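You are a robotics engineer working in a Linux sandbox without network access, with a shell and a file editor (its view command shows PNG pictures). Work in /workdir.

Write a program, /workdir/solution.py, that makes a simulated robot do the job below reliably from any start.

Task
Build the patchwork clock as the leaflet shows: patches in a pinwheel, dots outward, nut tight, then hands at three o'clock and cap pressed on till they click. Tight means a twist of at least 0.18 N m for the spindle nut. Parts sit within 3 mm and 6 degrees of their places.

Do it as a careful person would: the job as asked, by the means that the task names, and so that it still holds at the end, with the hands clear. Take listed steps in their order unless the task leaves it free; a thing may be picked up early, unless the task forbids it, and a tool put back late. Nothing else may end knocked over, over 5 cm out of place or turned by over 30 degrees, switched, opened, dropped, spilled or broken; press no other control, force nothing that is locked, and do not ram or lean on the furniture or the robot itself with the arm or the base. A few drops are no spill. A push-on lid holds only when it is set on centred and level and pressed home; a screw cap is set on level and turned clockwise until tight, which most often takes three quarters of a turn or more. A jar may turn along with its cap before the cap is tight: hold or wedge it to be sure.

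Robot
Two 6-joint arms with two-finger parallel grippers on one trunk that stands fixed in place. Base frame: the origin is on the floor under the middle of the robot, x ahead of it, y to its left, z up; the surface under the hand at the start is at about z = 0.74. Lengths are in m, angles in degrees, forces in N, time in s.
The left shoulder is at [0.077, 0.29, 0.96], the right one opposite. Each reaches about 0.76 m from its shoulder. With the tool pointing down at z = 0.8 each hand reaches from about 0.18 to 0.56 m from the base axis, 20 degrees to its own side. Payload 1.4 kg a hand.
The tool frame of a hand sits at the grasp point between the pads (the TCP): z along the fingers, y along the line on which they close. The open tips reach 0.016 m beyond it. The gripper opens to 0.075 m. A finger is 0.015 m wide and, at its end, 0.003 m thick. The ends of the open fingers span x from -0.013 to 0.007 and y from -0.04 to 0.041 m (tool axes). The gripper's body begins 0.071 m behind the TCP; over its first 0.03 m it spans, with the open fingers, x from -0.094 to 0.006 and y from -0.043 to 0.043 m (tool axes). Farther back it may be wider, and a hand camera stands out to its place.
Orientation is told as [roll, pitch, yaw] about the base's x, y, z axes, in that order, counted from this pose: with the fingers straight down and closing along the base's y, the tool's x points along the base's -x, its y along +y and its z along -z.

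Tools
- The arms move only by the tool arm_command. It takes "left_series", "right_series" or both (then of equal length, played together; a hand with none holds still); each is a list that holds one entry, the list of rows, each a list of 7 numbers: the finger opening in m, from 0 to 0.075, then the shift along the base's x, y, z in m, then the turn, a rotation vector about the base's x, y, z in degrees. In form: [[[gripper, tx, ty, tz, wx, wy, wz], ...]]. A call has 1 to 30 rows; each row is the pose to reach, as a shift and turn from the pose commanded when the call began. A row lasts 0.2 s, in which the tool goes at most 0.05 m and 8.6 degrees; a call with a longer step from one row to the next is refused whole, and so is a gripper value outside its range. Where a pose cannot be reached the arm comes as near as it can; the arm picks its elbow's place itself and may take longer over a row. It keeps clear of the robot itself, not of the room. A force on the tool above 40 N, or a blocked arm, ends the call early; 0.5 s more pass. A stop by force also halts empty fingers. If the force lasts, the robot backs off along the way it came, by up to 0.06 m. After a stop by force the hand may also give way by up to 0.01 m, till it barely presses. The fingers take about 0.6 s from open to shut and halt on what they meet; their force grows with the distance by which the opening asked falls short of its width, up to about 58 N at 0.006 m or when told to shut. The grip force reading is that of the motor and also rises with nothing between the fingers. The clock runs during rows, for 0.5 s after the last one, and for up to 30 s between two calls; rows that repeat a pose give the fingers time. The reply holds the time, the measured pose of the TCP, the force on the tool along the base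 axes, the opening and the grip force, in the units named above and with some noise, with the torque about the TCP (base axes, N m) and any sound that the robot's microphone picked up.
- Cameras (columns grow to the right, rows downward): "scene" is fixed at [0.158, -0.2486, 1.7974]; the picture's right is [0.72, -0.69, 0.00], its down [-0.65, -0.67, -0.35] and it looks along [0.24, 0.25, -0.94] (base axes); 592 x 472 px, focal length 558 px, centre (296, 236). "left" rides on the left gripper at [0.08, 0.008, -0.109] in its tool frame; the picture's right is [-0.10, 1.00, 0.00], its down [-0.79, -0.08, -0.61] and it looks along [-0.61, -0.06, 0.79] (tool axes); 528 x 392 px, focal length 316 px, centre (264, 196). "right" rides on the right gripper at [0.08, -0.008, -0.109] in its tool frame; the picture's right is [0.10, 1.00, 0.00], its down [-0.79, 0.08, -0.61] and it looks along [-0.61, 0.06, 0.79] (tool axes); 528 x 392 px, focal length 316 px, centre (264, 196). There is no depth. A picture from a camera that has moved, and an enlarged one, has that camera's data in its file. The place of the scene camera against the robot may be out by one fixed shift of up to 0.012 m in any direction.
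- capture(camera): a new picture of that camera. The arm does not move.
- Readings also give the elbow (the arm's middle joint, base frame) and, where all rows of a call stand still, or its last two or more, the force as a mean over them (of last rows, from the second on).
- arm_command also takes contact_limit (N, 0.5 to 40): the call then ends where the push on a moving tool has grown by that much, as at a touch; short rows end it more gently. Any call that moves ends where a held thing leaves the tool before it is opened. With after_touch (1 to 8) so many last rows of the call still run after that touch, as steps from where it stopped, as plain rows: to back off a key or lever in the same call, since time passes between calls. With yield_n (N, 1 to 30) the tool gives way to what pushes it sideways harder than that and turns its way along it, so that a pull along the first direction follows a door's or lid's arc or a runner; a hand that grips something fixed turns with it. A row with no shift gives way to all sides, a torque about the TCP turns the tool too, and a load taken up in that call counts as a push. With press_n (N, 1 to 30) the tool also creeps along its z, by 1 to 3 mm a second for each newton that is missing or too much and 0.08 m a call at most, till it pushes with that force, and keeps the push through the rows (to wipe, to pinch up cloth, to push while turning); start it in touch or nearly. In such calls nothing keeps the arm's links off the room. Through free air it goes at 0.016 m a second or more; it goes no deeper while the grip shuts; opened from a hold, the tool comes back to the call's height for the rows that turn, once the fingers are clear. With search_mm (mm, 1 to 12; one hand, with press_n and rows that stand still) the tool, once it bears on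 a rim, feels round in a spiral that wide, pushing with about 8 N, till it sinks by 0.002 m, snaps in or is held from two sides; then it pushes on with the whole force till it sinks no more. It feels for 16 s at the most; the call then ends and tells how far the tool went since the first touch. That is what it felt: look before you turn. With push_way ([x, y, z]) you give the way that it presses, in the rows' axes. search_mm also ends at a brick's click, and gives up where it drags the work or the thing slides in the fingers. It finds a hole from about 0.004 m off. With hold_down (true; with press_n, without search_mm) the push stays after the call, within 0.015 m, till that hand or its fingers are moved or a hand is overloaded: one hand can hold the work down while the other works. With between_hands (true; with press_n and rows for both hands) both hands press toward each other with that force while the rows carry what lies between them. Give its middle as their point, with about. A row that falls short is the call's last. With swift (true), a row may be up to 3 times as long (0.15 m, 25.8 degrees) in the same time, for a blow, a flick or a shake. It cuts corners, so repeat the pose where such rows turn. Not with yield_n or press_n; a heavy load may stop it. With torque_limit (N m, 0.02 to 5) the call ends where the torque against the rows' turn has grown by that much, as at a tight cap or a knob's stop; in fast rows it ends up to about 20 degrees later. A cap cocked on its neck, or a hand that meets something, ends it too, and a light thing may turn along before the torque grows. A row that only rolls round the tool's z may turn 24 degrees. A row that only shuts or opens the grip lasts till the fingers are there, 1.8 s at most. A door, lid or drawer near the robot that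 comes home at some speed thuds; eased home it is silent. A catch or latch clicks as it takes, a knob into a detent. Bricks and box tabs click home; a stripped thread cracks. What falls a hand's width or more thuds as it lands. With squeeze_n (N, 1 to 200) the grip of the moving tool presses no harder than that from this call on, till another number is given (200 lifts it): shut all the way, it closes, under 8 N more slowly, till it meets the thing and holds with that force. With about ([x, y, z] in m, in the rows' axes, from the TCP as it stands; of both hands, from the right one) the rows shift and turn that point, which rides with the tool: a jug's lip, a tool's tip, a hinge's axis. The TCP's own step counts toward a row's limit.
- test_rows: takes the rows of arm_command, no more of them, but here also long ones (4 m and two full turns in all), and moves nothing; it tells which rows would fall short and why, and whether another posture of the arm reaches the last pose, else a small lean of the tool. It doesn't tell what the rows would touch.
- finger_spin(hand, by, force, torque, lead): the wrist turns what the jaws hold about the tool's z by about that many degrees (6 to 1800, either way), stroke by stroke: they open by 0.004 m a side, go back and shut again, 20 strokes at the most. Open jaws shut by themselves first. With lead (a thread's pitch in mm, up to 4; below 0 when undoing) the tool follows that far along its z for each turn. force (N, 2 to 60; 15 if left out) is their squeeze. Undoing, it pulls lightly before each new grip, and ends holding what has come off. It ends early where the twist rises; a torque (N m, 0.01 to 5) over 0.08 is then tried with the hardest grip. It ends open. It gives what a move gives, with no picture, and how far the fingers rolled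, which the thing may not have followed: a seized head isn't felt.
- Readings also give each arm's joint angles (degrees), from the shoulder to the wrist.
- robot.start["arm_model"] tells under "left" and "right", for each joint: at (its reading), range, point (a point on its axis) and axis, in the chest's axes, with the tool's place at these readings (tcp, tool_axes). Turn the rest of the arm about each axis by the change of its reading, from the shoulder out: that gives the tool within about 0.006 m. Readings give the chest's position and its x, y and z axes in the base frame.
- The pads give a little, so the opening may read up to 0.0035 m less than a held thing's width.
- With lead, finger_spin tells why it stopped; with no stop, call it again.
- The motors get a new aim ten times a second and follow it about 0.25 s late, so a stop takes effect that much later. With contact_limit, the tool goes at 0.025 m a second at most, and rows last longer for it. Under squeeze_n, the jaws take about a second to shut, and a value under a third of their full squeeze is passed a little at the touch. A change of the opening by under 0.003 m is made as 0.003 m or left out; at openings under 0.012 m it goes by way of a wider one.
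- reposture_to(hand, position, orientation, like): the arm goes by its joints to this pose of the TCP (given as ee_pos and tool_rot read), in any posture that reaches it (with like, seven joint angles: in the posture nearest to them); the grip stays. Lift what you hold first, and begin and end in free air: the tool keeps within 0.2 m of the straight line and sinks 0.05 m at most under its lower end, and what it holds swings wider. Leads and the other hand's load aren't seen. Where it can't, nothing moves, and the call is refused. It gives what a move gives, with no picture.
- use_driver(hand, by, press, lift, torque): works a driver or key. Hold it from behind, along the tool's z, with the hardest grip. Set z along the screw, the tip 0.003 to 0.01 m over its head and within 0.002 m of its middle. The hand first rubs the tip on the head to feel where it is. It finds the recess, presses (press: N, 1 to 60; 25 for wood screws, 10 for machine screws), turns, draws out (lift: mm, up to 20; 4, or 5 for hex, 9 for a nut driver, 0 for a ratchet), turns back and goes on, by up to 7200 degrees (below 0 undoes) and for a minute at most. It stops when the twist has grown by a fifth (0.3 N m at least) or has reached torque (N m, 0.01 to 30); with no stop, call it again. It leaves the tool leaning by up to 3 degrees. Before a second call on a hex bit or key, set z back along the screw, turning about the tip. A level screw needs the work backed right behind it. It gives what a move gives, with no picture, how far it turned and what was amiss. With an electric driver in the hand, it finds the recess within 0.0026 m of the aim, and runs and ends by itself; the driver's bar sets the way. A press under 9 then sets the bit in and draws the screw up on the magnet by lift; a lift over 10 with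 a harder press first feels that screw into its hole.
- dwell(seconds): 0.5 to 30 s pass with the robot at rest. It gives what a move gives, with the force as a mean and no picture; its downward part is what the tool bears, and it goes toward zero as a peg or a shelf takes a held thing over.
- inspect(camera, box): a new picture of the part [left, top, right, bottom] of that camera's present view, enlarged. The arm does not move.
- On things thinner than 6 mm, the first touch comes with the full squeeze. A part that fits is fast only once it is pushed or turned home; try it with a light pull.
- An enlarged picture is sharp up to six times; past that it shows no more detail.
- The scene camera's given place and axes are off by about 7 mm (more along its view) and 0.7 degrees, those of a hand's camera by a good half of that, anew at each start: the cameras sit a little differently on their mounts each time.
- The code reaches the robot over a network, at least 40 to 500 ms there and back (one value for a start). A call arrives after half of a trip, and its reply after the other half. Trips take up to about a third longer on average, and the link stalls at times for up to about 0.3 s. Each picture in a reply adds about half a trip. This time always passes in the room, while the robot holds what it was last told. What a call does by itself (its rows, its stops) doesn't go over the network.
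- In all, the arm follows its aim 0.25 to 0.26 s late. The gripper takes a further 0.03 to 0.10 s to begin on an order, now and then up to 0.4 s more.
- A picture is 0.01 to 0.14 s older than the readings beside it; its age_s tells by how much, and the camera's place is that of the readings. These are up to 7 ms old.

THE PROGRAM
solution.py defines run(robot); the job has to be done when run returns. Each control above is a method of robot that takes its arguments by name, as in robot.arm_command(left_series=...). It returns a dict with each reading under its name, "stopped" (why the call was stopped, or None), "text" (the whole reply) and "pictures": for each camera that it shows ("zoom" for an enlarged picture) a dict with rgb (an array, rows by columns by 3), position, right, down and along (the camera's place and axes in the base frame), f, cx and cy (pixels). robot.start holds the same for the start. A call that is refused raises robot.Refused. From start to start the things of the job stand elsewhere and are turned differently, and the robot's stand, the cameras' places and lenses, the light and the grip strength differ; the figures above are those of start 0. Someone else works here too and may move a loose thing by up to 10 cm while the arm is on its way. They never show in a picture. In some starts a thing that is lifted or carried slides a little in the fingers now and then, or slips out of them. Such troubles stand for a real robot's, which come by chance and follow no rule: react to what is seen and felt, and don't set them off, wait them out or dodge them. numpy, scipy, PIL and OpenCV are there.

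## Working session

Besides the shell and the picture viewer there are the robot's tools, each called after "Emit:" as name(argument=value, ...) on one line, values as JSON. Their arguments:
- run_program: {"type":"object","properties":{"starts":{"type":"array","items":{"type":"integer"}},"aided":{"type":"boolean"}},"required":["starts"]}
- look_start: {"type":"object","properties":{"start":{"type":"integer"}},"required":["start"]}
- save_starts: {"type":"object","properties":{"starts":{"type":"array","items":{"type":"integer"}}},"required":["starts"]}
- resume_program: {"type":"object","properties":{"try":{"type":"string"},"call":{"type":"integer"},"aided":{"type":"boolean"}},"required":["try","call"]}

Start 0 reads:
time_s: 0.0
left_ee_pos: [0.304, 0.134, 0.9717]
left_tool_rot: [-1.4, -0.3, -0.8]
left_ft_force: [-1.5, -0.4, -0.3]
left_ft_torque: [-0.03, -0.02, -0.03]
left_grip_width: 0.0749
left_finger_force: 0.0
left_joint angles: [29.5, 12.3, 0.0, 92.8, 73.9, 88.9, 28.7]
left_elbow: [0.127, 0.2618, 1.218]
right_ee_pos: [0.2559, -0.4687, 0.9709]
right_tool_rot: [-0.3, 1.4, -0.9]
right_ft_force: [-0.1, -1.0, -0.1]
right_ft_torque: [-0.01, 0.0, -0.02]
right_grip_width: 0.0749
right_finger_force: 0.0
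right_joint angles: [-34.6, 5.7, 0.0, 101.0, 74.4, 91.1, -33.6]
right_elbow: [0.098, -0.3259, 1.2231]
chest position: [-0.0001, 0.0, 0.96]
chest axes: [[1.0, -0.0004, 0.0], [0.0004, 1.0, 0.0], [0.0, 0.0, 1.0]]
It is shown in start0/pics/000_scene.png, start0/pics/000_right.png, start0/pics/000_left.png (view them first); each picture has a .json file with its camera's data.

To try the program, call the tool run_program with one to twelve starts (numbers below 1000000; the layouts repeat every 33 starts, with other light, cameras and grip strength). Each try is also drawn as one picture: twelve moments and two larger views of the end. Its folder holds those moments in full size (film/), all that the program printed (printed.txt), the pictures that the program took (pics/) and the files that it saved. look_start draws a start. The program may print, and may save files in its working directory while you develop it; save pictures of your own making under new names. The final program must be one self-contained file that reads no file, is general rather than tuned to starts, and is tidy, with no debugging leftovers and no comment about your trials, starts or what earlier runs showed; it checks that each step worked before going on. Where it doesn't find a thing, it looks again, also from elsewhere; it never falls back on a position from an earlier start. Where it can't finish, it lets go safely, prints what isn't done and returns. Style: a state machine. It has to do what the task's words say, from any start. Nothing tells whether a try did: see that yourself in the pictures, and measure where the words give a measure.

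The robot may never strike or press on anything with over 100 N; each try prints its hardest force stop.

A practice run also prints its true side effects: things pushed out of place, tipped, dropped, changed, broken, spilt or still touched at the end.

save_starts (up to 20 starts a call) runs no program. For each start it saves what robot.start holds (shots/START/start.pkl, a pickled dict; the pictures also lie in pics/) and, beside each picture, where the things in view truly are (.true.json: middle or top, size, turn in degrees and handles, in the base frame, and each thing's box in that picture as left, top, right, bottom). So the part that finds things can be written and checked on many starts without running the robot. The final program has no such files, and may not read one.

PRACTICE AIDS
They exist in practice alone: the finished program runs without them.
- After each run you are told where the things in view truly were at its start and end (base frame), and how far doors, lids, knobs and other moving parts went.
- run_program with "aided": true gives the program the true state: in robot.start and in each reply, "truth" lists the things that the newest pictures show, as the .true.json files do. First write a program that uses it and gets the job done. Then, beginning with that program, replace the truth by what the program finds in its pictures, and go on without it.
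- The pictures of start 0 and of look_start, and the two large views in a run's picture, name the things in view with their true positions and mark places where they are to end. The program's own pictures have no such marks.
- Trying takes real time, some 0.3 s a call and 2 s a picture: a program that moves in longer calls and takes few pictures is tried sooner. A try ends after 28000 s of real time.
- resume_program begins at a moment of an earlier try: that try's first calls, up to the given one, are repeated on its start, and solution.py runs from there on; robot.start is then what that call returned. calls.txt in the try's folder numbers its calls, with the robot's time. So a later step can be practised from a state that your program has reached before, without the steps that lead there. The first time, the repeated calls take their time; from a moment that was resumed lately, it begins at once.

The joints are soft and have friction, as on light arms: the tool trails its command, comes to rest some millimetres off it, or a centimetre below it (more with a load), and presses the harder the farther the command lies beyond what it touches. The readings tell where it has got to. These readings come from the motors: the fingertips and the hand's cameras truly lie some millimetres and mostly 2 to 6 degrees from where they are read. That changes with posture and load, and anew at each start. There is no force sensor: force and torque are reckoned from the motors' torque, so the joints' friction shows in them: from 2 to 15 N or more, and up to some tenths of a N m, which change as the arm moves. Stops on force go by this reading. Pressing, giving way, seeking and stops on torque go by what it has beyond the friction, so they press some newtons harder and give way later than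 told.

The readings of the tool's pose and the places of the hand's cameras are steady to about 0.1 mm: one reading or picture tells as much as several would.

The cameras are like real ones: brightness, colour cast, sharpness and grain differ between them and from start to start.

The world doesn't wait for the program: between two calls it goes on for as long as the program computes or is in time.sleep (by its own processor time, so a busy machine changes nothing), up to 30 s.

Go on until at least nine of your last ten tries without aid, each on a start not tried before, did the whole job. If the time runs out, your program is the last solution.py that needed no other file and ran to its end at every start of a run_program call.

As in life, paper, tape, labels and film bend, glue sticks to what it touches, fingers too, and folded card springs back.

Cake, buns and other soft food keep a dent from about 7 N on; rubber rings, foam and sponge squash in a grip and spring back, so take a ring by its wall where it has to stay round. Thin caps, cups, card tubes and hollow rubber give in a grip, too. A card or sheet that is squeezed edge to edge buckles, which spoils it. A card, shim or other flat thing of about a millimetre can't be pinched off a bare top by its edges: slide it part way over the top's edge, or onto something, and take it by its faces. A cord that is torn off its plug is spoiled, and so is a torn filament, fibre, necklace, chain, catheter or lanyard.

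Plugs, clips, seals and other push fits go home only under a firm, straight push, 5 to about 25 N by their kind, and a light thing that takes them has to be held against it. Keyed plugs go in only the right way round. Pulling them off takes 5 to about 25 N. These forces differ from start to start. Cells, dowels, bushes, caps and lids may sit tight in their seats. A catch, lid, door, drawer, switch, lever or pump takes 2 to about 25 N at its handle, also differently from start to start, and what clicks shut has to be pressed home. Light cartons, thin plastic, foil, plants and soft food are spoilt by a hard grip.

```bash
cd /workdir && ls -laR . | head -50 && cat start0/pics/*.json; nproc; python3 -c "import cv2, numpy, scipy; print(cv2.__version__, numpy.__version__, scipy.__version__)"
```

```text
.:
total 16
drwxr-xr-x  4 agent agent 4096 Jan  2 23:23 .
drwxr-xr-x 22 root  root  4096 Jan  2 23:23 ..
drwxr-xr-x  2 agent agent 4096 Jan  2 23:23 pics
drwxr-xr-x  3 agent agent 4096 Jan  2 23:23 start0

./pics:
total 8
drwxr-xr-x 2 agent agent 4096 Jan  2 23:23 .
drwxr-xr-x 4 agent agent 4096 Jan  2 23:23 ..

./start0:
total 12
drwxr-xr-x 3 agent agent 4096 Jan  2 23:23 .
drwxr-xr-x 4 agent agent 4096 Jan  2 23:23 ..
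drwxr-xr-x 2 agent agent 4096 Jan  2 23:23 pics

./start0/pics:
total 988
drwxr-xr-x 2 agent agent   4096 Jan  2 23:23 .
drwxr-xr-x 3 agent agent   4096 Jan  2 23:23 ..
-rw-r--r-- 1 agent agent    199 Jan  1  1970 000_left.json
-rw-r--r-- 1 agent agent 289386 Jan  1  1970 000_left.png
-rw-r--r-- 1 agent agent    200 Jan  1  1970 000_right.json
-rw-r--r-- 1 agent agent 291825 Jan  1  1970 000_right.png
-rw-r--r-- 1 agent agent    194 Jan  1  1970 000_scene.json
-rw-r--r-- 1 agent agent 402812 Jan  1  1970 000_scene.png
{"position": [0.2227, 0.146, 1.0795], "right": [0.1135, 0.9933, -0.0234], "down": [0.7824, -0.0748, 0.6183], "along": [0.6123, -0.0885, -0.7856], "f": 316.5, "cx": 264.0, "cy": 196.0, "age_s": 0.032}{"position": [0.1795, -0.4753, 1.0816], "right": [-0.0795, 0.9968, -0.0028], "down": [0.8038, 0.0657, 0.5913], "along": [0.5895, 0.0448, -0.8064], "f": 316.5, "cx": 264.0, "cy": 196.0, "age_s": 0.034}{"position": [0.158, -0.2486, 1.7974], "right": [0.7195, -0.6945, 0.0], "down": [-0.65, -0.6735, -0.352], "along": [0.2445, 0.2533, -0.936], "f": 557.8, "cx": 296.0, "cy": 236.0, "age_s": 0.022}2
4.12.0 2.3.5 1.16.1
```

View /workdir/start0/pics/000_scene.png

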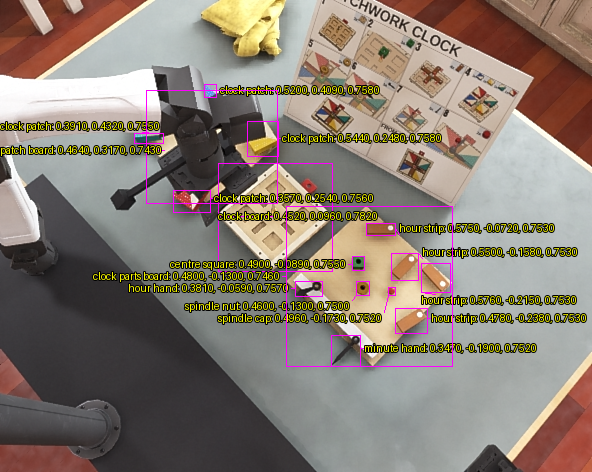

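View /workdir/start0/pics/000_right.png

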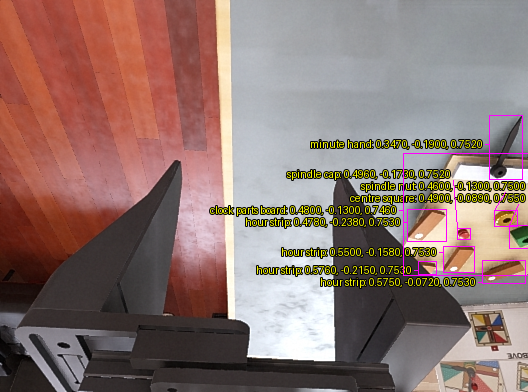

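View /workdir/start0/pics/000_left.png

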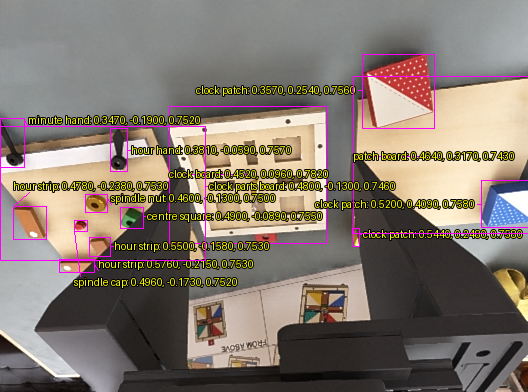

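Emit:
save_starts(starts=[0,1,2,3,4,5,6,7,8,9,10,11,12,13,14,15,16,17,18,19])

```text
shots/0: start.pkl, pics/000_scene.true.json, pics/000_right.true.json, pics/000_left.true.json
shots/1: start.pkl, pics/000_scene.true.json, pics/000_right.true.json, pics/000_left.true.json
shots/2: start.pkl, pics/000_scene.true.json, pics/000_right.true.json, pics/000_left.true.json
shots/3: start.pkl, pics/000_scene.true.json, pics/000_right.true.json, pics/000_left.true.json
shots/4: start.pkl, pics/000_scene.true.json, pics/000_right.true.json, pics/000_left.true.json
shots/5: start.pkl, pics/000_scene.true.json, pics/000_right.true.json, pics/000_left.true.json
shots/6: start.pkl, pics/000_scene.true.json, pics/000_right.true.json, pics/000_left.true.json
shots/7: start.pkl, pics/000_scene.true.json, pics/000_right.true.json, pics/000_left.true.json
shots/8: start.pkl, pics/000_scene.true.json, pics/000_right.true.json, pics/000_left.true.json
shots/9: start.pkl, pics/000_scene.true.json, pics/000_right.true.json, pics/000_left.true.json
shots/10: start.pkl, pics/000_scene.true.json, pics/000_right.true.json, pics/000_left.true.json
shots/11: start.pkl, pics/000_scene.true.json, pics/000_right.true.json, pics/000_left.true.json
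shots/12: start.pkl, pics/000_scene.true.json, pics/000_right.true.json, pics/000_left.true.json
shots/13: start.pkl, pics/000_scene.true.json, pics/000_right.true.json, pics/000_left.true.json
shots/14: start.pkl, pics/000_scene.true.json, pics/000_right.true.json, pics/000_left.true.json
shots/15: start.pkl, pics/000_scene.true.json, pics/000_right.true.json, pics/000_left.true.json
shots/16: start.pkl, pics/000_scene.true.json, pics/000_right.true.json, pics/000_left.true.json
shots/17: start.pkl, pics/000_scene.true.json, pics/000_right.true.json, pics/000_left.true.json
shots/18: start.pkl, pics/000_scene.true.json, pics/000_right.true.json, pics/000_left.true.json
shots/19: start.pkl, pics/000_scene.true.json, pics/000_right.true.json, pics/000_left.true.json
```

Emit:
save_starts(starts=[20,21,22,23,24,25,26,27,28,29,30,31,32])

```text
shots/20: start.pkl, pics/000_scene.true.json, pics/000_right.true.json, pics/000_left.true.json
shots/21: start.pkl, pics/000_scene.true.json, pics/000_right.true.json, pics/000_left.true.json
shots/22: start.pkl, pics/000_scene.true.json, pics/000_right.true.json, pics/000_left.true.json
shots/23: start.pkl, pics/000_scene.true.json, pics/000_right.true.json, pics/000_left.true.json
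shots/24: start.pkl, pics/000_scene.true.json, pics/000_right.true.json, pics/000_left.true.json
shots/25: start.pkl, pics/000_scene.true.json, pics/000_right.true.json, pics/000_left.true.json
shots/26: start.pkl, pics/000_scene.true.json, pics/000_right.true.json, pics/000_left.true.json
shots/27: start.pkl, pics/000_scene.true.json, pics/000_right.true.json, pics/000_left.true.json
shots/28: start.pkl, pics/000_scene.true.json, pics/000_right.true.json, pics/000_left.true.json
shots/29: start.pkl, pics/000_scene.true.json, pics/000_right.true.json, pics/000_left.true.json
shots/30: start.pkl, pics/000_scene.true.json, pics/000_right.true.json, pics/000_left.true.json
shots/31: start.pkl, pics/000_scene.true.json, pics/000_right.true.json, pics/000_left.true.json
shots/32: start.pkl, pics/000_scene.true.json, pics/000_right.true.json, pics/000_left.true.json
```

```bash
cd /workdir && ls -R shots/0; cat shots/0/pics/000_scene.true.json; echo; python3 -c "
import pickle
d=pickle.load(open('shots/0/start.pkl','rb'))
for k,v in d.items():
    if k!='pictures': print(k, v)
for k,v in d['pictures'].items(): print(k, {a:(b if a!='rgb' else b.shape) for a,b in v.items()})
"
```

```text
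shots/0:
pics
start.pkl

shots/0/pics:
000_left.json
000_left.png
000_left.true.json
000_right.json
000_right.png
000_right.true.json
000_scene.json
000_scene.png
000_scene.true.json
{"time_s": 0.0, "things": [{"name": "clock board", "centre": [0.452, 0.096, 0.782], "size": [0.164, 0.188, 0.085], "yaw": -92.0, "tilt": 0, "foot_top_z": [0.74, 0.825], "box": [218, 163, 332, 271]}, {"name": "clock patch", "centre": [0.357, 0.254, 0.756], "size": [0.056, 0.056, 0.024], "yaw": 99.0, "tilt": 18, "foot_top_z": [0.735, 0.778], "box": [173, 190, 210, 212]}, {"name": "clock patch", "centre": [0.391, 0.432, 0.755], "size": [0.056, 0.056, 0.024], "yaw": 138.0, "tilt": 11, "foot_top_z": [0.736, 0.775], "box": [134, 133, 163, 143]}, {"name": "clock patch", "centre": [0.544, 0.248, 0.758], "size": [0.056, 0.056, 0.024], "yaw": 166.0, "tilt": 0, "foot_top_z": [0.746, 0.77], "box": [247, 121, 278, 156]}, {"name": "clock patch", "centre": [0.52, 0.409, 0.758], "size": [0.056, 0.056, 0.024], "yaw": -87.0, "tilt": 0, "foot_top_z": [0.746, 0.77], "box": [204, 84, 216, 97]}, {"name": "hour strip", "centre": [0.575, -0.072, 0.753], "size": [0.023, 0.056, 0.014], "yaw": -134.0, "tilt": 0, "foot_top_z": [0.746, 0.76], "box": [366, 223, 395, 235]}, {"name": "hour strip", "centre": [0.478, -0.238, 0.753], "size": [0.023, 0.056, 0.014], "yaw": -103.0, "tilt": 0, "foot_top_z": [0.746, 0.76], "box": [395, 308, 427, 333]}, {"name": "hour strip", "centre": [0.55, -0.158, 0.753], "size": [0.023, 0.056, 0.014], "yaw": -90.0, "tilt": 0, "foot_top_z": [0.746, 0.76], "box": [391, 253, 418, 280]}, {"name": "hour strip", "centre": [0.576, -0.215, 0.753], "size": [0.023, 0.056, 0.014], "yaw": 174.0, "tilt": 0, "foot_top_z": [0.746, 0.76], "box": [421, 263, 450, 292]}, {"name": "centre square", "centre": [0.49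, -0.089, 0.755], "size": [0.023, 0.023, 0.018], "yaw": -135.0, "tilt": 0, "foot_top_z": [0.746, 0.764], "box": [352, 256, 364, 270]}, {"name": "spindle nut", "centre": [0.46, -0.13, 0.75], "size": [0.026, 0.026, 0.009], "yaw": 180.0, "tilt": 0, "foot_top_z": [0.746, 0.755], "box": [356, 281, 369, 295]}, {"name": "hour hand", "centre": [0.381, -0.059, 0.757], "size": [0.055, 0.018, 0.009], "yaw": 158.0, "tilt": 0, "foot_top_z": [0.753, 0.762], "box": [295, 281, 322, 296]}, {"name": "minute hand", "centre": [0.347, -0.19, 0.752], "size": [0.016, 0.076, 0.009], "yaw": 90.0, "tilt": 12, "foot_top_z": [0.74, 0.764], "box": [331, 335, 360, 366]}, {"name": "spindle cap", "centre": [0.496, -0.173, 0.752], "size": [0.014, 0.014, 0.012], "yaw": 54.0, "tilt": 0, "foot_top_z": [0.746, 0.758], "box": [388, 287, 395, 295]}, {"name": "patch board", "centre": [0.464, 0.317, 0.743], "size": [0.2, 0.2, 0.006], "yaw": -90.0, "tilt": 0, "foot_top_z": [0.74, 0.746], "box": [146, 90, 277, 203]}, {"name": "clock parts board", "centre": [0.48, -0.13, 0.746], "size": [0.23, 0.23, 0.013], "yaw": -90.0, "tilt": 0, "foot_top_z": [0.74, 0.753], "box": [286, 206, 452, 366]}]}
stopped None
text time_s: 0.0
left_ee_pos: [0.304, 0.134, 0.9717]
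left_tool_rot: [-1.4, -0.3, -0.8]
left_ft_force: [-1.5, -0.4, -0.3]
left_ft_torque: [-0.03, -0.02, -0.03]
left_grip_width: 0.0749
left_finger_force: 0.0
left_joint angles: [29.5, 12.3, 0.0, 92.8, 73.9, 88.9, 28.7]
left_elbow: [0.127, 0.2618, 1.218]
right_ee_pos: [0.2559, -0.4687, 0.9709]
right_tool_rot: [-0.3, 1.4, -0.9]
right_ft_force: [-0.1, -1.0, -0.1]
right_ft_torque: [-0.01, 0.0, -0.02]
right_grip_width: 0.0749
right_finger_force: 0.0
right_joint angles: [-34.6, 5.7, 0.0, 101.0, 74.4, 91.1, -33.6]
right_elbow: [0.098, -0.3259, 1.2231]
chest position: [-0.0001, 0.0, 0.96]
chest axes: [[1.0, -0.0004, 0.0], [0.0004, 1.0, 0.0], [0.0, 0.0, 1.0]]
time_s 0.0
left_ee_pos [0.304, 0.134, 0.9717]
left_tool_rot [-1.4, -0.3, -0.8]
left_ft_force [-1.5, -0.4, -0.3]
left_ft_torque [-0.03, -0.02, -0.03]
left_grip_width 0.0749
left_finger_force 0.0
left_joint angles [29.5, 12.3, 0.0, 92.8, 73.9, 88.9, 28.7]
left_elbow [0.127, 0.2618, 1.218]
right_ee_pos [0.2559, -0.4687, 0.9709]
right_tool_rot [-0.3, 1.4, -0.9]
right_ft_force [-0.1, -1.0, -0.1]
right_ft_torque [-0.01, 0.0, -0.02]
right_grip_width 0.0749
right_finger_force 0.0
right_joint angles [-34.6, 5.7, 0.0, 101.0, 74.4, 91.1, -33.6]
right_elbow [0.098, -0.3259, 1.2231]
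chest position [-0.0001, 0.0, 0.96]
chest axes [[1.0, -0.0004, 0.0], [0.0004, 1.0, 0.0], [0.0, 0.0, 1.0]]
arm_model {'left': {'at': [29.53, 12.33, 0.0, 92.76, 73.93, 88.92, 28.72], 'range': [[-148.0, 173.0], [-88.0, 118.0], [0.0, 0.0], [2.0, 175.0], [-88.0, 88.0], [2.0, 178.0], [-118.0, 118.0]], 'point': [[0.06, 0.3, -0.0409], [0.0774, 0.2901, 0.0], [0.0774, 0.2901, 0.0], [0.1264, 0.2623, 0.2579], [0.3458, 0.138, 0.2521], [0.3813, 0.118, 0.1788], [0.3471, 0.1365, 0.1428]], 'axis': [[0.0, 0.0, -1.0], [0.493, 0.8701, 0.0], [0.0, 0.0, 0.0], [0.493, 0.8701, 0.0], [0.493, 0.8701, 0.0], [0.8699, -0.4929, 0.017], [-0.0056, 0.0248, 0.9997]], 'slides': [False, False, False, False, False, False, False], 'tcp': [0.3039, 0.1339, 0.0116], 'tool_axes': [[-0.9999, 0.0143, -0.0059], [0.0144, 0.9996, -0.0247], [0.0056, -0.0248, -0.9997]]}, 'right': {'at': [-34.55, 5.69, 0.0, 100.96, 74.37, 91.08, -33.62], 'range': [[-148.0, 173.0], [-88.0, 118.0], [0.0, 0.0], [2.0, 175.0], [-88.0, 88.0], [2.0, 178.0], [-118.0, 118.0]], 'point': [[0.06, -0.3, -0.0409], [0.0765, -0.3113, 0.0], [0.0765, -0.3113, 0.0], [0.0981, -0.3262, 0.2627], [0.3055, -0.4691, 0.25], [0.337, -0.4907, 0.1753], [0.3035, -0.4685, 0.1407]], 'axis': [[0.0, 0.0, 1.0], [0.5672, 0.8236, 0.0], [0.0, 0.0, 0.0], [0.5672, 0.8236, 0.0], [0.5672, 0.8236, 0.0], [-0.8235, 0.5671, 0.0179], [-0.0254, -0.0053, -0.9997]], 'slides': [False, False, False, False, False, False, False], 'tcp': [0.2562, -0.4685, 0.0109], 'tool_axes': [[-0.9996, 0.0161, 0.0253], [0.016, 0.9999, -0.0057], [-0.0254, -0.0053, -0.9997]]}}
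scene {'position': array([ 0.158 , -0.2486,  1.7974]), 'right': array([ 0.7195, -0.6945,  0.    ]), 'down': array([-0.65  , -0.6735, -0.352 ]), 'along': array([ 0.2445,  0.2533, -0.936 ]), 'f': 557.8, 'cx': 296.0, 'cy': 236.0, 'age_s': 0.022, 'rgb': (472, 592, 3)}
right {'position': array([ 0.1795, -0.4753,  1.0816]), 'right': array([-0.0795,  0.9968, -0.0028]), 'down': array([0.8038, 0.0657, 0.5913]), 'along': array([ 0.5895,  0.0448, -0.8064]), 'f': 316.5, 'cx': 264.0, 'cy': 196.0, 'age_s': 0.034, 'rgb': (392, 528, 3)}
left {'position': array([0.2227, 0.146 , 1.0795]), 'right': array([ 0.1135,  0.9933, -0.0234]), 'down': array([ 0.7824, -0.0748,  0.6183]), 'along': array([ 0.6123, -0.0885, -0.7856]), 'f': 316.5, 'cx': 264.0, 'cy': 196.0, 'age_s': 0.032, 'rgb': (392, 528, 3)}
```

Emit:
look_start(start=1)

```text
time_s: 0.0
left_ee_pos: [0.2798, 0.428, 0.9677]
left_tool_rot: [0.5, 2.2, 0.9]
left_ft_force: [0.6, -0.1, 0.5]
left_ft_torque: [0.0, 0.02, -0.01]
left_grip_width: 0.0749
left_finger_force: 0.0
left_joint angles: [-25.2, 6.4, 0.0, 101.1, 74.4, 91.4, -24.3]
left_elbow: [0.105, 0.321, 1.222]
right_ee_pos: [0.3179, -0.2361, 1.0001]
right_tool_rot: [0.6, -0.5, 0.3]
right_ft_force: [-1.1, -0.2, 0.2]
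right_ft_torque: [-0.01, -0.03, 0.0]
right_grip_width: 0.0749
right_finger_force: 0.0
right_joint angles: [11.8, 7.5, 0.0, 91.9, 79.9, 89.5, 11.5]
right_elbow: [0.1129, -0.289, 1.2221]
chest position: [-0.0001, -0.0001, 0.9599]
chest axes: [[1.0, -0.0004, 0.0], [0.0004, 1.0, 0.0], [0.0, 0.0, 1.0]]
pictures: runs/003_start1/pics/000_scene.png, runs/003_start1/pics/000_right.png, runs/003_start1/pics/000_left.png
```

```bash
cd /workdir && mkdir -p dev && cat > dev/mont.py <<'E'
import sys
from PIL import Image
def mont(files,out,cols,scale=1.0):
    ims=[Image.open(f).convert('RGB') for f in files]
    ims=[i.resize((int(i.width*scale),int(i.height*scale)),Image.LANCZOS) for i in ims]
    w=max(i.width for i in ims);h=max(i.height for i in ims)
    rows=(len(ims)+cols-1)//cols
    M=Image.new('RGB',(w*cols,h*rows))
    for k,i in enumerate(ims): M.paste(i,((k%cols)*w,(k//cols)*h))
    M.save(out)
if __name__=='__main__':
    mont(sys.argv[4:],sys.argv[1],int(sys.argv[2]),float(sys.argv[3]))
E
python3 - <<'E'
import pickle
from PIL import Image
for s in range(33):
    d=pickle.load(open(f'shots/{s}/start.pkl','rb'))
    for c in d['pictures']:
        Image.fromarray(d['pictures'][c]['rgb']).save(f'shots/{s}/{c}.png')
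E
python3 dev/mont.py dev/m1.png 3 1 shots/{0,1,2,3,4,5,6,7,8}/scene.png
python3 - <<'E'
import json
for s in range(33):
    d=json.load(open(f'/workdir/shots/{s}/pics/000_scene.true.json'))
    print(s,len(d['things']),[(t['name'],t['centre'],t['yaw']) for t in d['things'] if 'board' in t['name']], json.load(open(f'/workdir/shots/{s}/pics/000_scene.json'))['position'])
E
```

```text
0 16 [('clock board', [0.452, 0.096, 0.782], -92.0), ('patch board', [0.464, 0.317, 0.743], -90.0), ('clock parts board', [0.48, -0.13, 0.746], -90.0)] [0.158, -0.2486, 1.7974]
1 15 [('clock board', [0.443, -0.009, 0.782], -89.0), ('clock parts board', [0.48, -0.23, 0.746], -90.0), ('patch board', [0.465, 0.215, 0.743], -90.0)] [0.2272, 0.515, 1.6172]
2 16 [('clock board', [0.457, 0.05, 0.782], -90.0), ('patch board', [0.465, 0.265, 0.743], -90.0), ('clock parts board', [0.48, -0.18, 0.746], -90.0)] [0.1105, 0.0234, 2.1335]
3 16 [('clock board', [0.504, 0.044, 0.782], -99.0), ('clock parts board', [0.48, -0.18, 0.746], -90.0), ('patch board', [0.465, 0.265, 0.743], -90.0)] [0.246, 0.051, 1.7155]
4 16 [('clock board', [0.506, 0.156, 0.782], -90.0), ('patch board', [0.515, 0.365, 0.743], -90.0), ('clock parts board', [0.521, -0.081, 0.746], -93.0)] [0.0266, -0.0869, 2.1417]
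5 15 [('clock board', [0.497, 0.107, 0.782], -92.0), ('patch board', [0.515, 0.315, 0.743], -90.0)] [0.267, 0.1885, 1.8306]
6 15 [('clock board', [0.51, 0.055, 0.782], -93.0), ('patch board', [0.519, 0.268, 0.743], -89.0)] [0.2819, 0.0296, 1.8145]
7 16 [('clock board', [0.49, 0.052, 0.782], -82.0), ('patch board', [0.515, 0.265, 0.743], -90.0), ('clock parts board', [0.53, -0.18, 0.746], -90.0)] [0.2497, 0.174, 1.7916]
8 16 [('clock board', [0.45, 0.156, 0.782], -93.0), ('clock parts board', [0.48, -0.08, 0.746], -90.0), ('patch board', [0.465, 0.365, 0.743], -90.0)] [0.2277, -0.623, 1.163]
9 16 [('clock board', [0.479, 0.061, 0.782], -87.0), ('patch board', [0.465, 0.265, 0.743], -90.0), ('clock parts board', [0.48, -0.18, 0.746], -90.0)] [0.1881, -0.0817, 1.8191]
10 16 [('clock board', [0.455, -0.002, 0.782], -85.0), ('clock parts board', [0.48, -0.23, 0.746], -90.0), ('patch board', [0.454, 0.221, 0.743], -83.0)] [0.2797, 0.1768, 1.749]
11 16 [('clock board', [0.46, 0.047, 0.782], -87.0), ('clock parts board', [0.48, -0.18, 0.746], -90.0), ('patch board', [0.444, 0.264, 0.743], -99.0)] [0.2309, 0.1812, 1.7693]
12 16 [('clock board', [0.45, 0.05, 0.782], -91.0), ('patch board', [0.456, 0.262, 0.743], -95.0), ('clock parts board', [0.48, -0.18, 0.746], -90.0)] [0.2809, -0.1952, 1.7978]
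13 16 [('clock board', [0.441, 0.057, 0.782], -88.0), ('patch board', [0.465, 0.265, 0.743], -90.0), ('clock parts board', [0.484, -0.191, 0.746], -86.0)] [0.2684, -0.2455, 1.8058]
14 16 [('clock board', [0.476, 0.039, 0.782], -91.0), ('patch board', [0.465, 0.265, 0.743], -90.0), ('clock parts board', [0.487, -0.199, 0.746], -92.0)] [0.083, 0.2675, 2.0412]
15 15 [('clock board', [0.493, 0.007, 0.782], -85.0), ('patch board', [0.515, 0.215, 0.743], -90.0), ('clock parts board', [0.526, -0.221, 0.746], -93.0)] [0.2893, 0.0502, 1.7395]
16 15 [('clock board', [0.504, -0.006, 0.782], -90.0), ('patch board', [0.498, 0.222, 0.743], -88.0)] [0.2187, 0.2165, 1.8062]
17 15 [('clock board', [0.469, 0.095, 0.782], -90.0), ('patch board', [0.465, 0.315, 0.743], -90.0)] [0.2406, 0.095, 1.8374]
18 16 [('clock board', [0.457, 0.107, 0.782], 89.0), ('patch board', [0.445, 0.313, 0.743], -87.0), ('clock parts board', [0.48, -0.128, 0.746], -91.0)] [0.0153, 0.0843, 2.1675]
19 16 [('clock board', [0.46, -0.01, 0.782], -91.0), ('clock parts board', [0.48, -0.23, 0.746], -90.0), ('patch board', [0.465, 0.215, 0.743], -90.0)] [0.268, 0.0508, 1.7197]
20 16 [('clock board', [0.457, -0.05, 0.782], -90.0), ('patch board', [0.465, 0.165, 0.743], -90.0), ('clock parts board', [0.483, -0.277, 0.746], -94.0)] [0.0039, -0.9039, 1.6902]
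21 16 [('clock board', [0.444, 0.05, 0.782], -88.0), ('patch board', [0.465, 0.265, 0.743], -90.0), ('clock parts board', [0.48, -0.18, 0.746], -90.0)] [0.1949, 0.1835, 1.7778]
22 16 [('clock board', [0.475, 0.041, 0.782], -92.0), ('clock parts board', [0.48, -0.18, 0.746], -90.0), ('patch board', [0.465, 0.265, 0.743], -90.0)] [0.247, 0.1975, 1.7453]
23 16 [('clock board', [0.389, 0.048, 0.782], -95.0), ('clock parts board', [0.48, -0.18, 0.746], -90.0), ('patch board', [0.469, 0.265, 0.743], -88.0)] [0.1758, 0.2494, 1.722]
24 16 [('clock board', [0.544, 0.046, 0.782], -89.0), ('patch board', [0.515, 0.265, 0.743], -90.0), ('clock parts board', [0.53, -0.18, 0.746], -90.0)] [0.1733, 0.3903, 2.1347]
25 16 [('clock board', [0.506, 0.098, 0.782], -83.0), ('patch board', [0.515, 0.315, 0.743], -90.0), ('clock parts board', [0.53, -0.13, 0.746], -90.0)] [0.2392, -0.0027, 1.8279]
26 16 [('clock board', [0.462, -0.004, 0.782], -91.0), ('clock parts board', [0.48, -0.23, 0.746], -90.0), ('patch board', [0.465, 0.215, 0.743], -90.0)] [0.1832, 0.5755, 1.483]
27 16 [('clock board', [0.508, 0.042, 0.782], -88.0), ('patch board', [0.515, 0.265, 0.743], -90.0), ('clock parts board', [0.53, -0.18, 0.746], -90.0)] [0.3352, 0.3176, 1.7052]
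28 15 [('clock board', [0.507, 0.1, 0.782], -90.0), ('patch board', [0.515, 0.322, 0.743], -90.0)] [0.2466, -0.0092, 1.8396]
29 16 [('clock board', [0.391, 0.044, 0.782], 82.0), ('patch board', [0.465, 0.265, 0.743], -90.0), ('clock parts board', [0.48, -0.18, 0.746], -90.0)] [0.2208, -0.2455, 1.8025]
30 16 [('clock board', [0.492, 0.05, 0.782], 86.0), ('patch board', [0.465, 0.265, 0.743], -90.0), ('clock parts board', [0.482, -0.178, 0.746], -88.0)] [0.2175, 0.2182, 1.7926]
31 15 [('clock board', [0.541, 0.038, 0.782], -86.0), ('patch board', [0.515, 0.265, 0.743], -90.0)] [0.1073, -0.0622, 2.173]
32 16 [('clock board', [0.474, 0.096, 0.782], -91.0), ('patch board', [0.449, 0.316, 0.743], -95.0), ('clock parts board', [0.48, -0.124, 0.746], -88.0)] [0.2426, 0.1387, 1.829]
```

View /workdir/dev/m1.png

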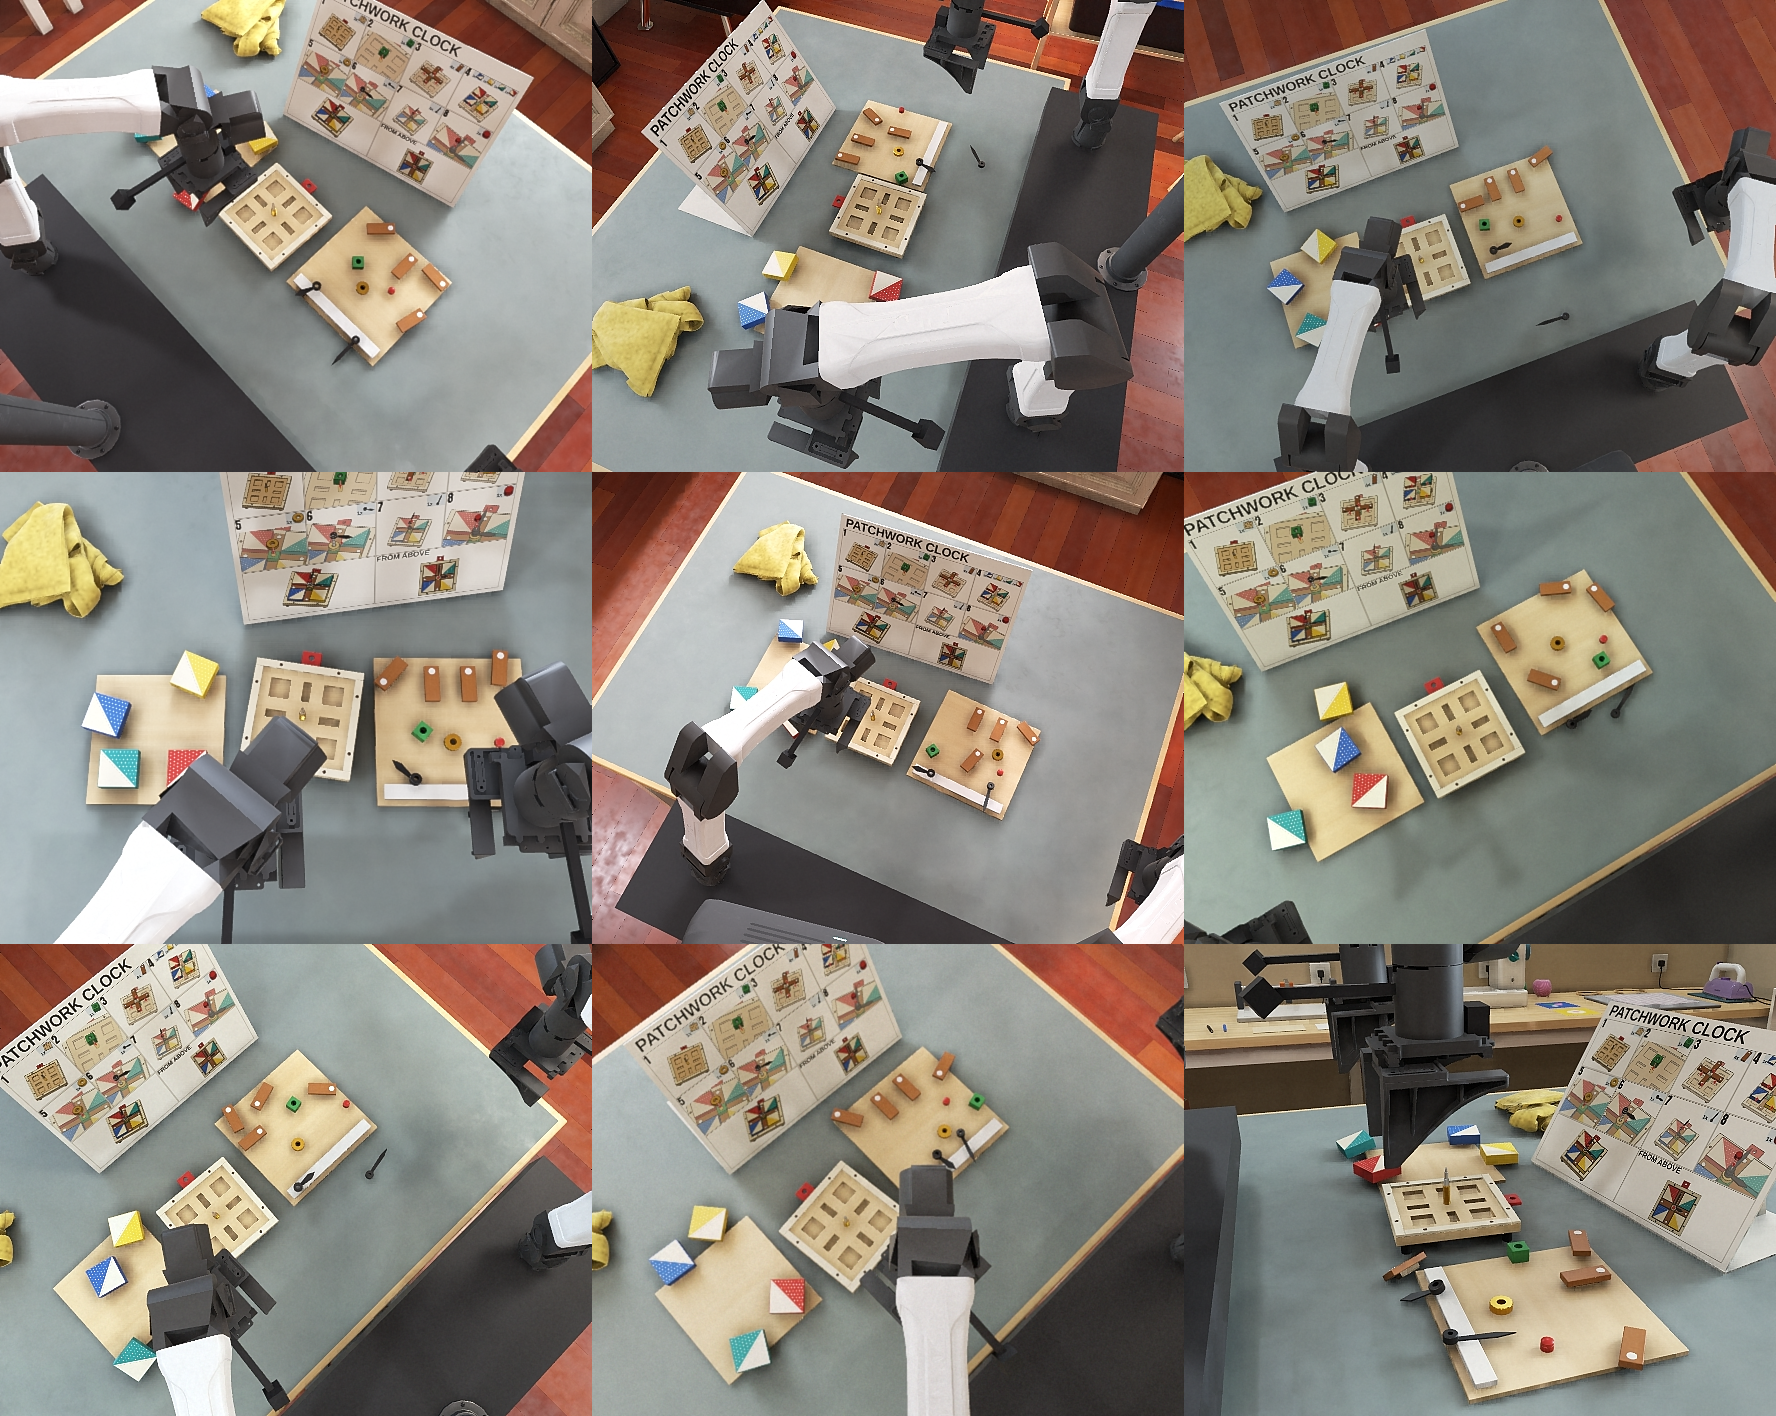

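```bash
cd /workdir && cat > solution.py <<'E'
import numpy as np, pickle
def run(robot):
    s=robot.start
    print(s.get('truth'))
    p=s['pictures']['scene']['position']
    if abs(p[2]-1.163)<0.02:
        boxes=[[190,210,350,330],[190,300,330,420],[290,280,450,400],[320,360,480,470],[140,160,340,260],[240,215,290,270],[400,50,592,200],[350,150,592,330]]
    elif abs(p[2]-1.7155)<0.02:
        boxes=[[220,0,370,100],[370,0,530,100],[260,80,360,150],[400,70,480,130],[230,170,380,310],[370,170,530,330]]
    else:
        boxes=[[310,0,410,80],[400,40,510,130],[290,45,400,130],[380,90,490,175],[300,90,370,140],[390,135,445,195],[210,150,340,280]]
    for b in boxes:
        r=robot.inspect(camera='scene',box=b)
        print(r['text']); print({k:(v if k!='rgb' else v.shape) for k,v in r['pictures']['zoom'].items()})
E
```

```text
(no output)
```

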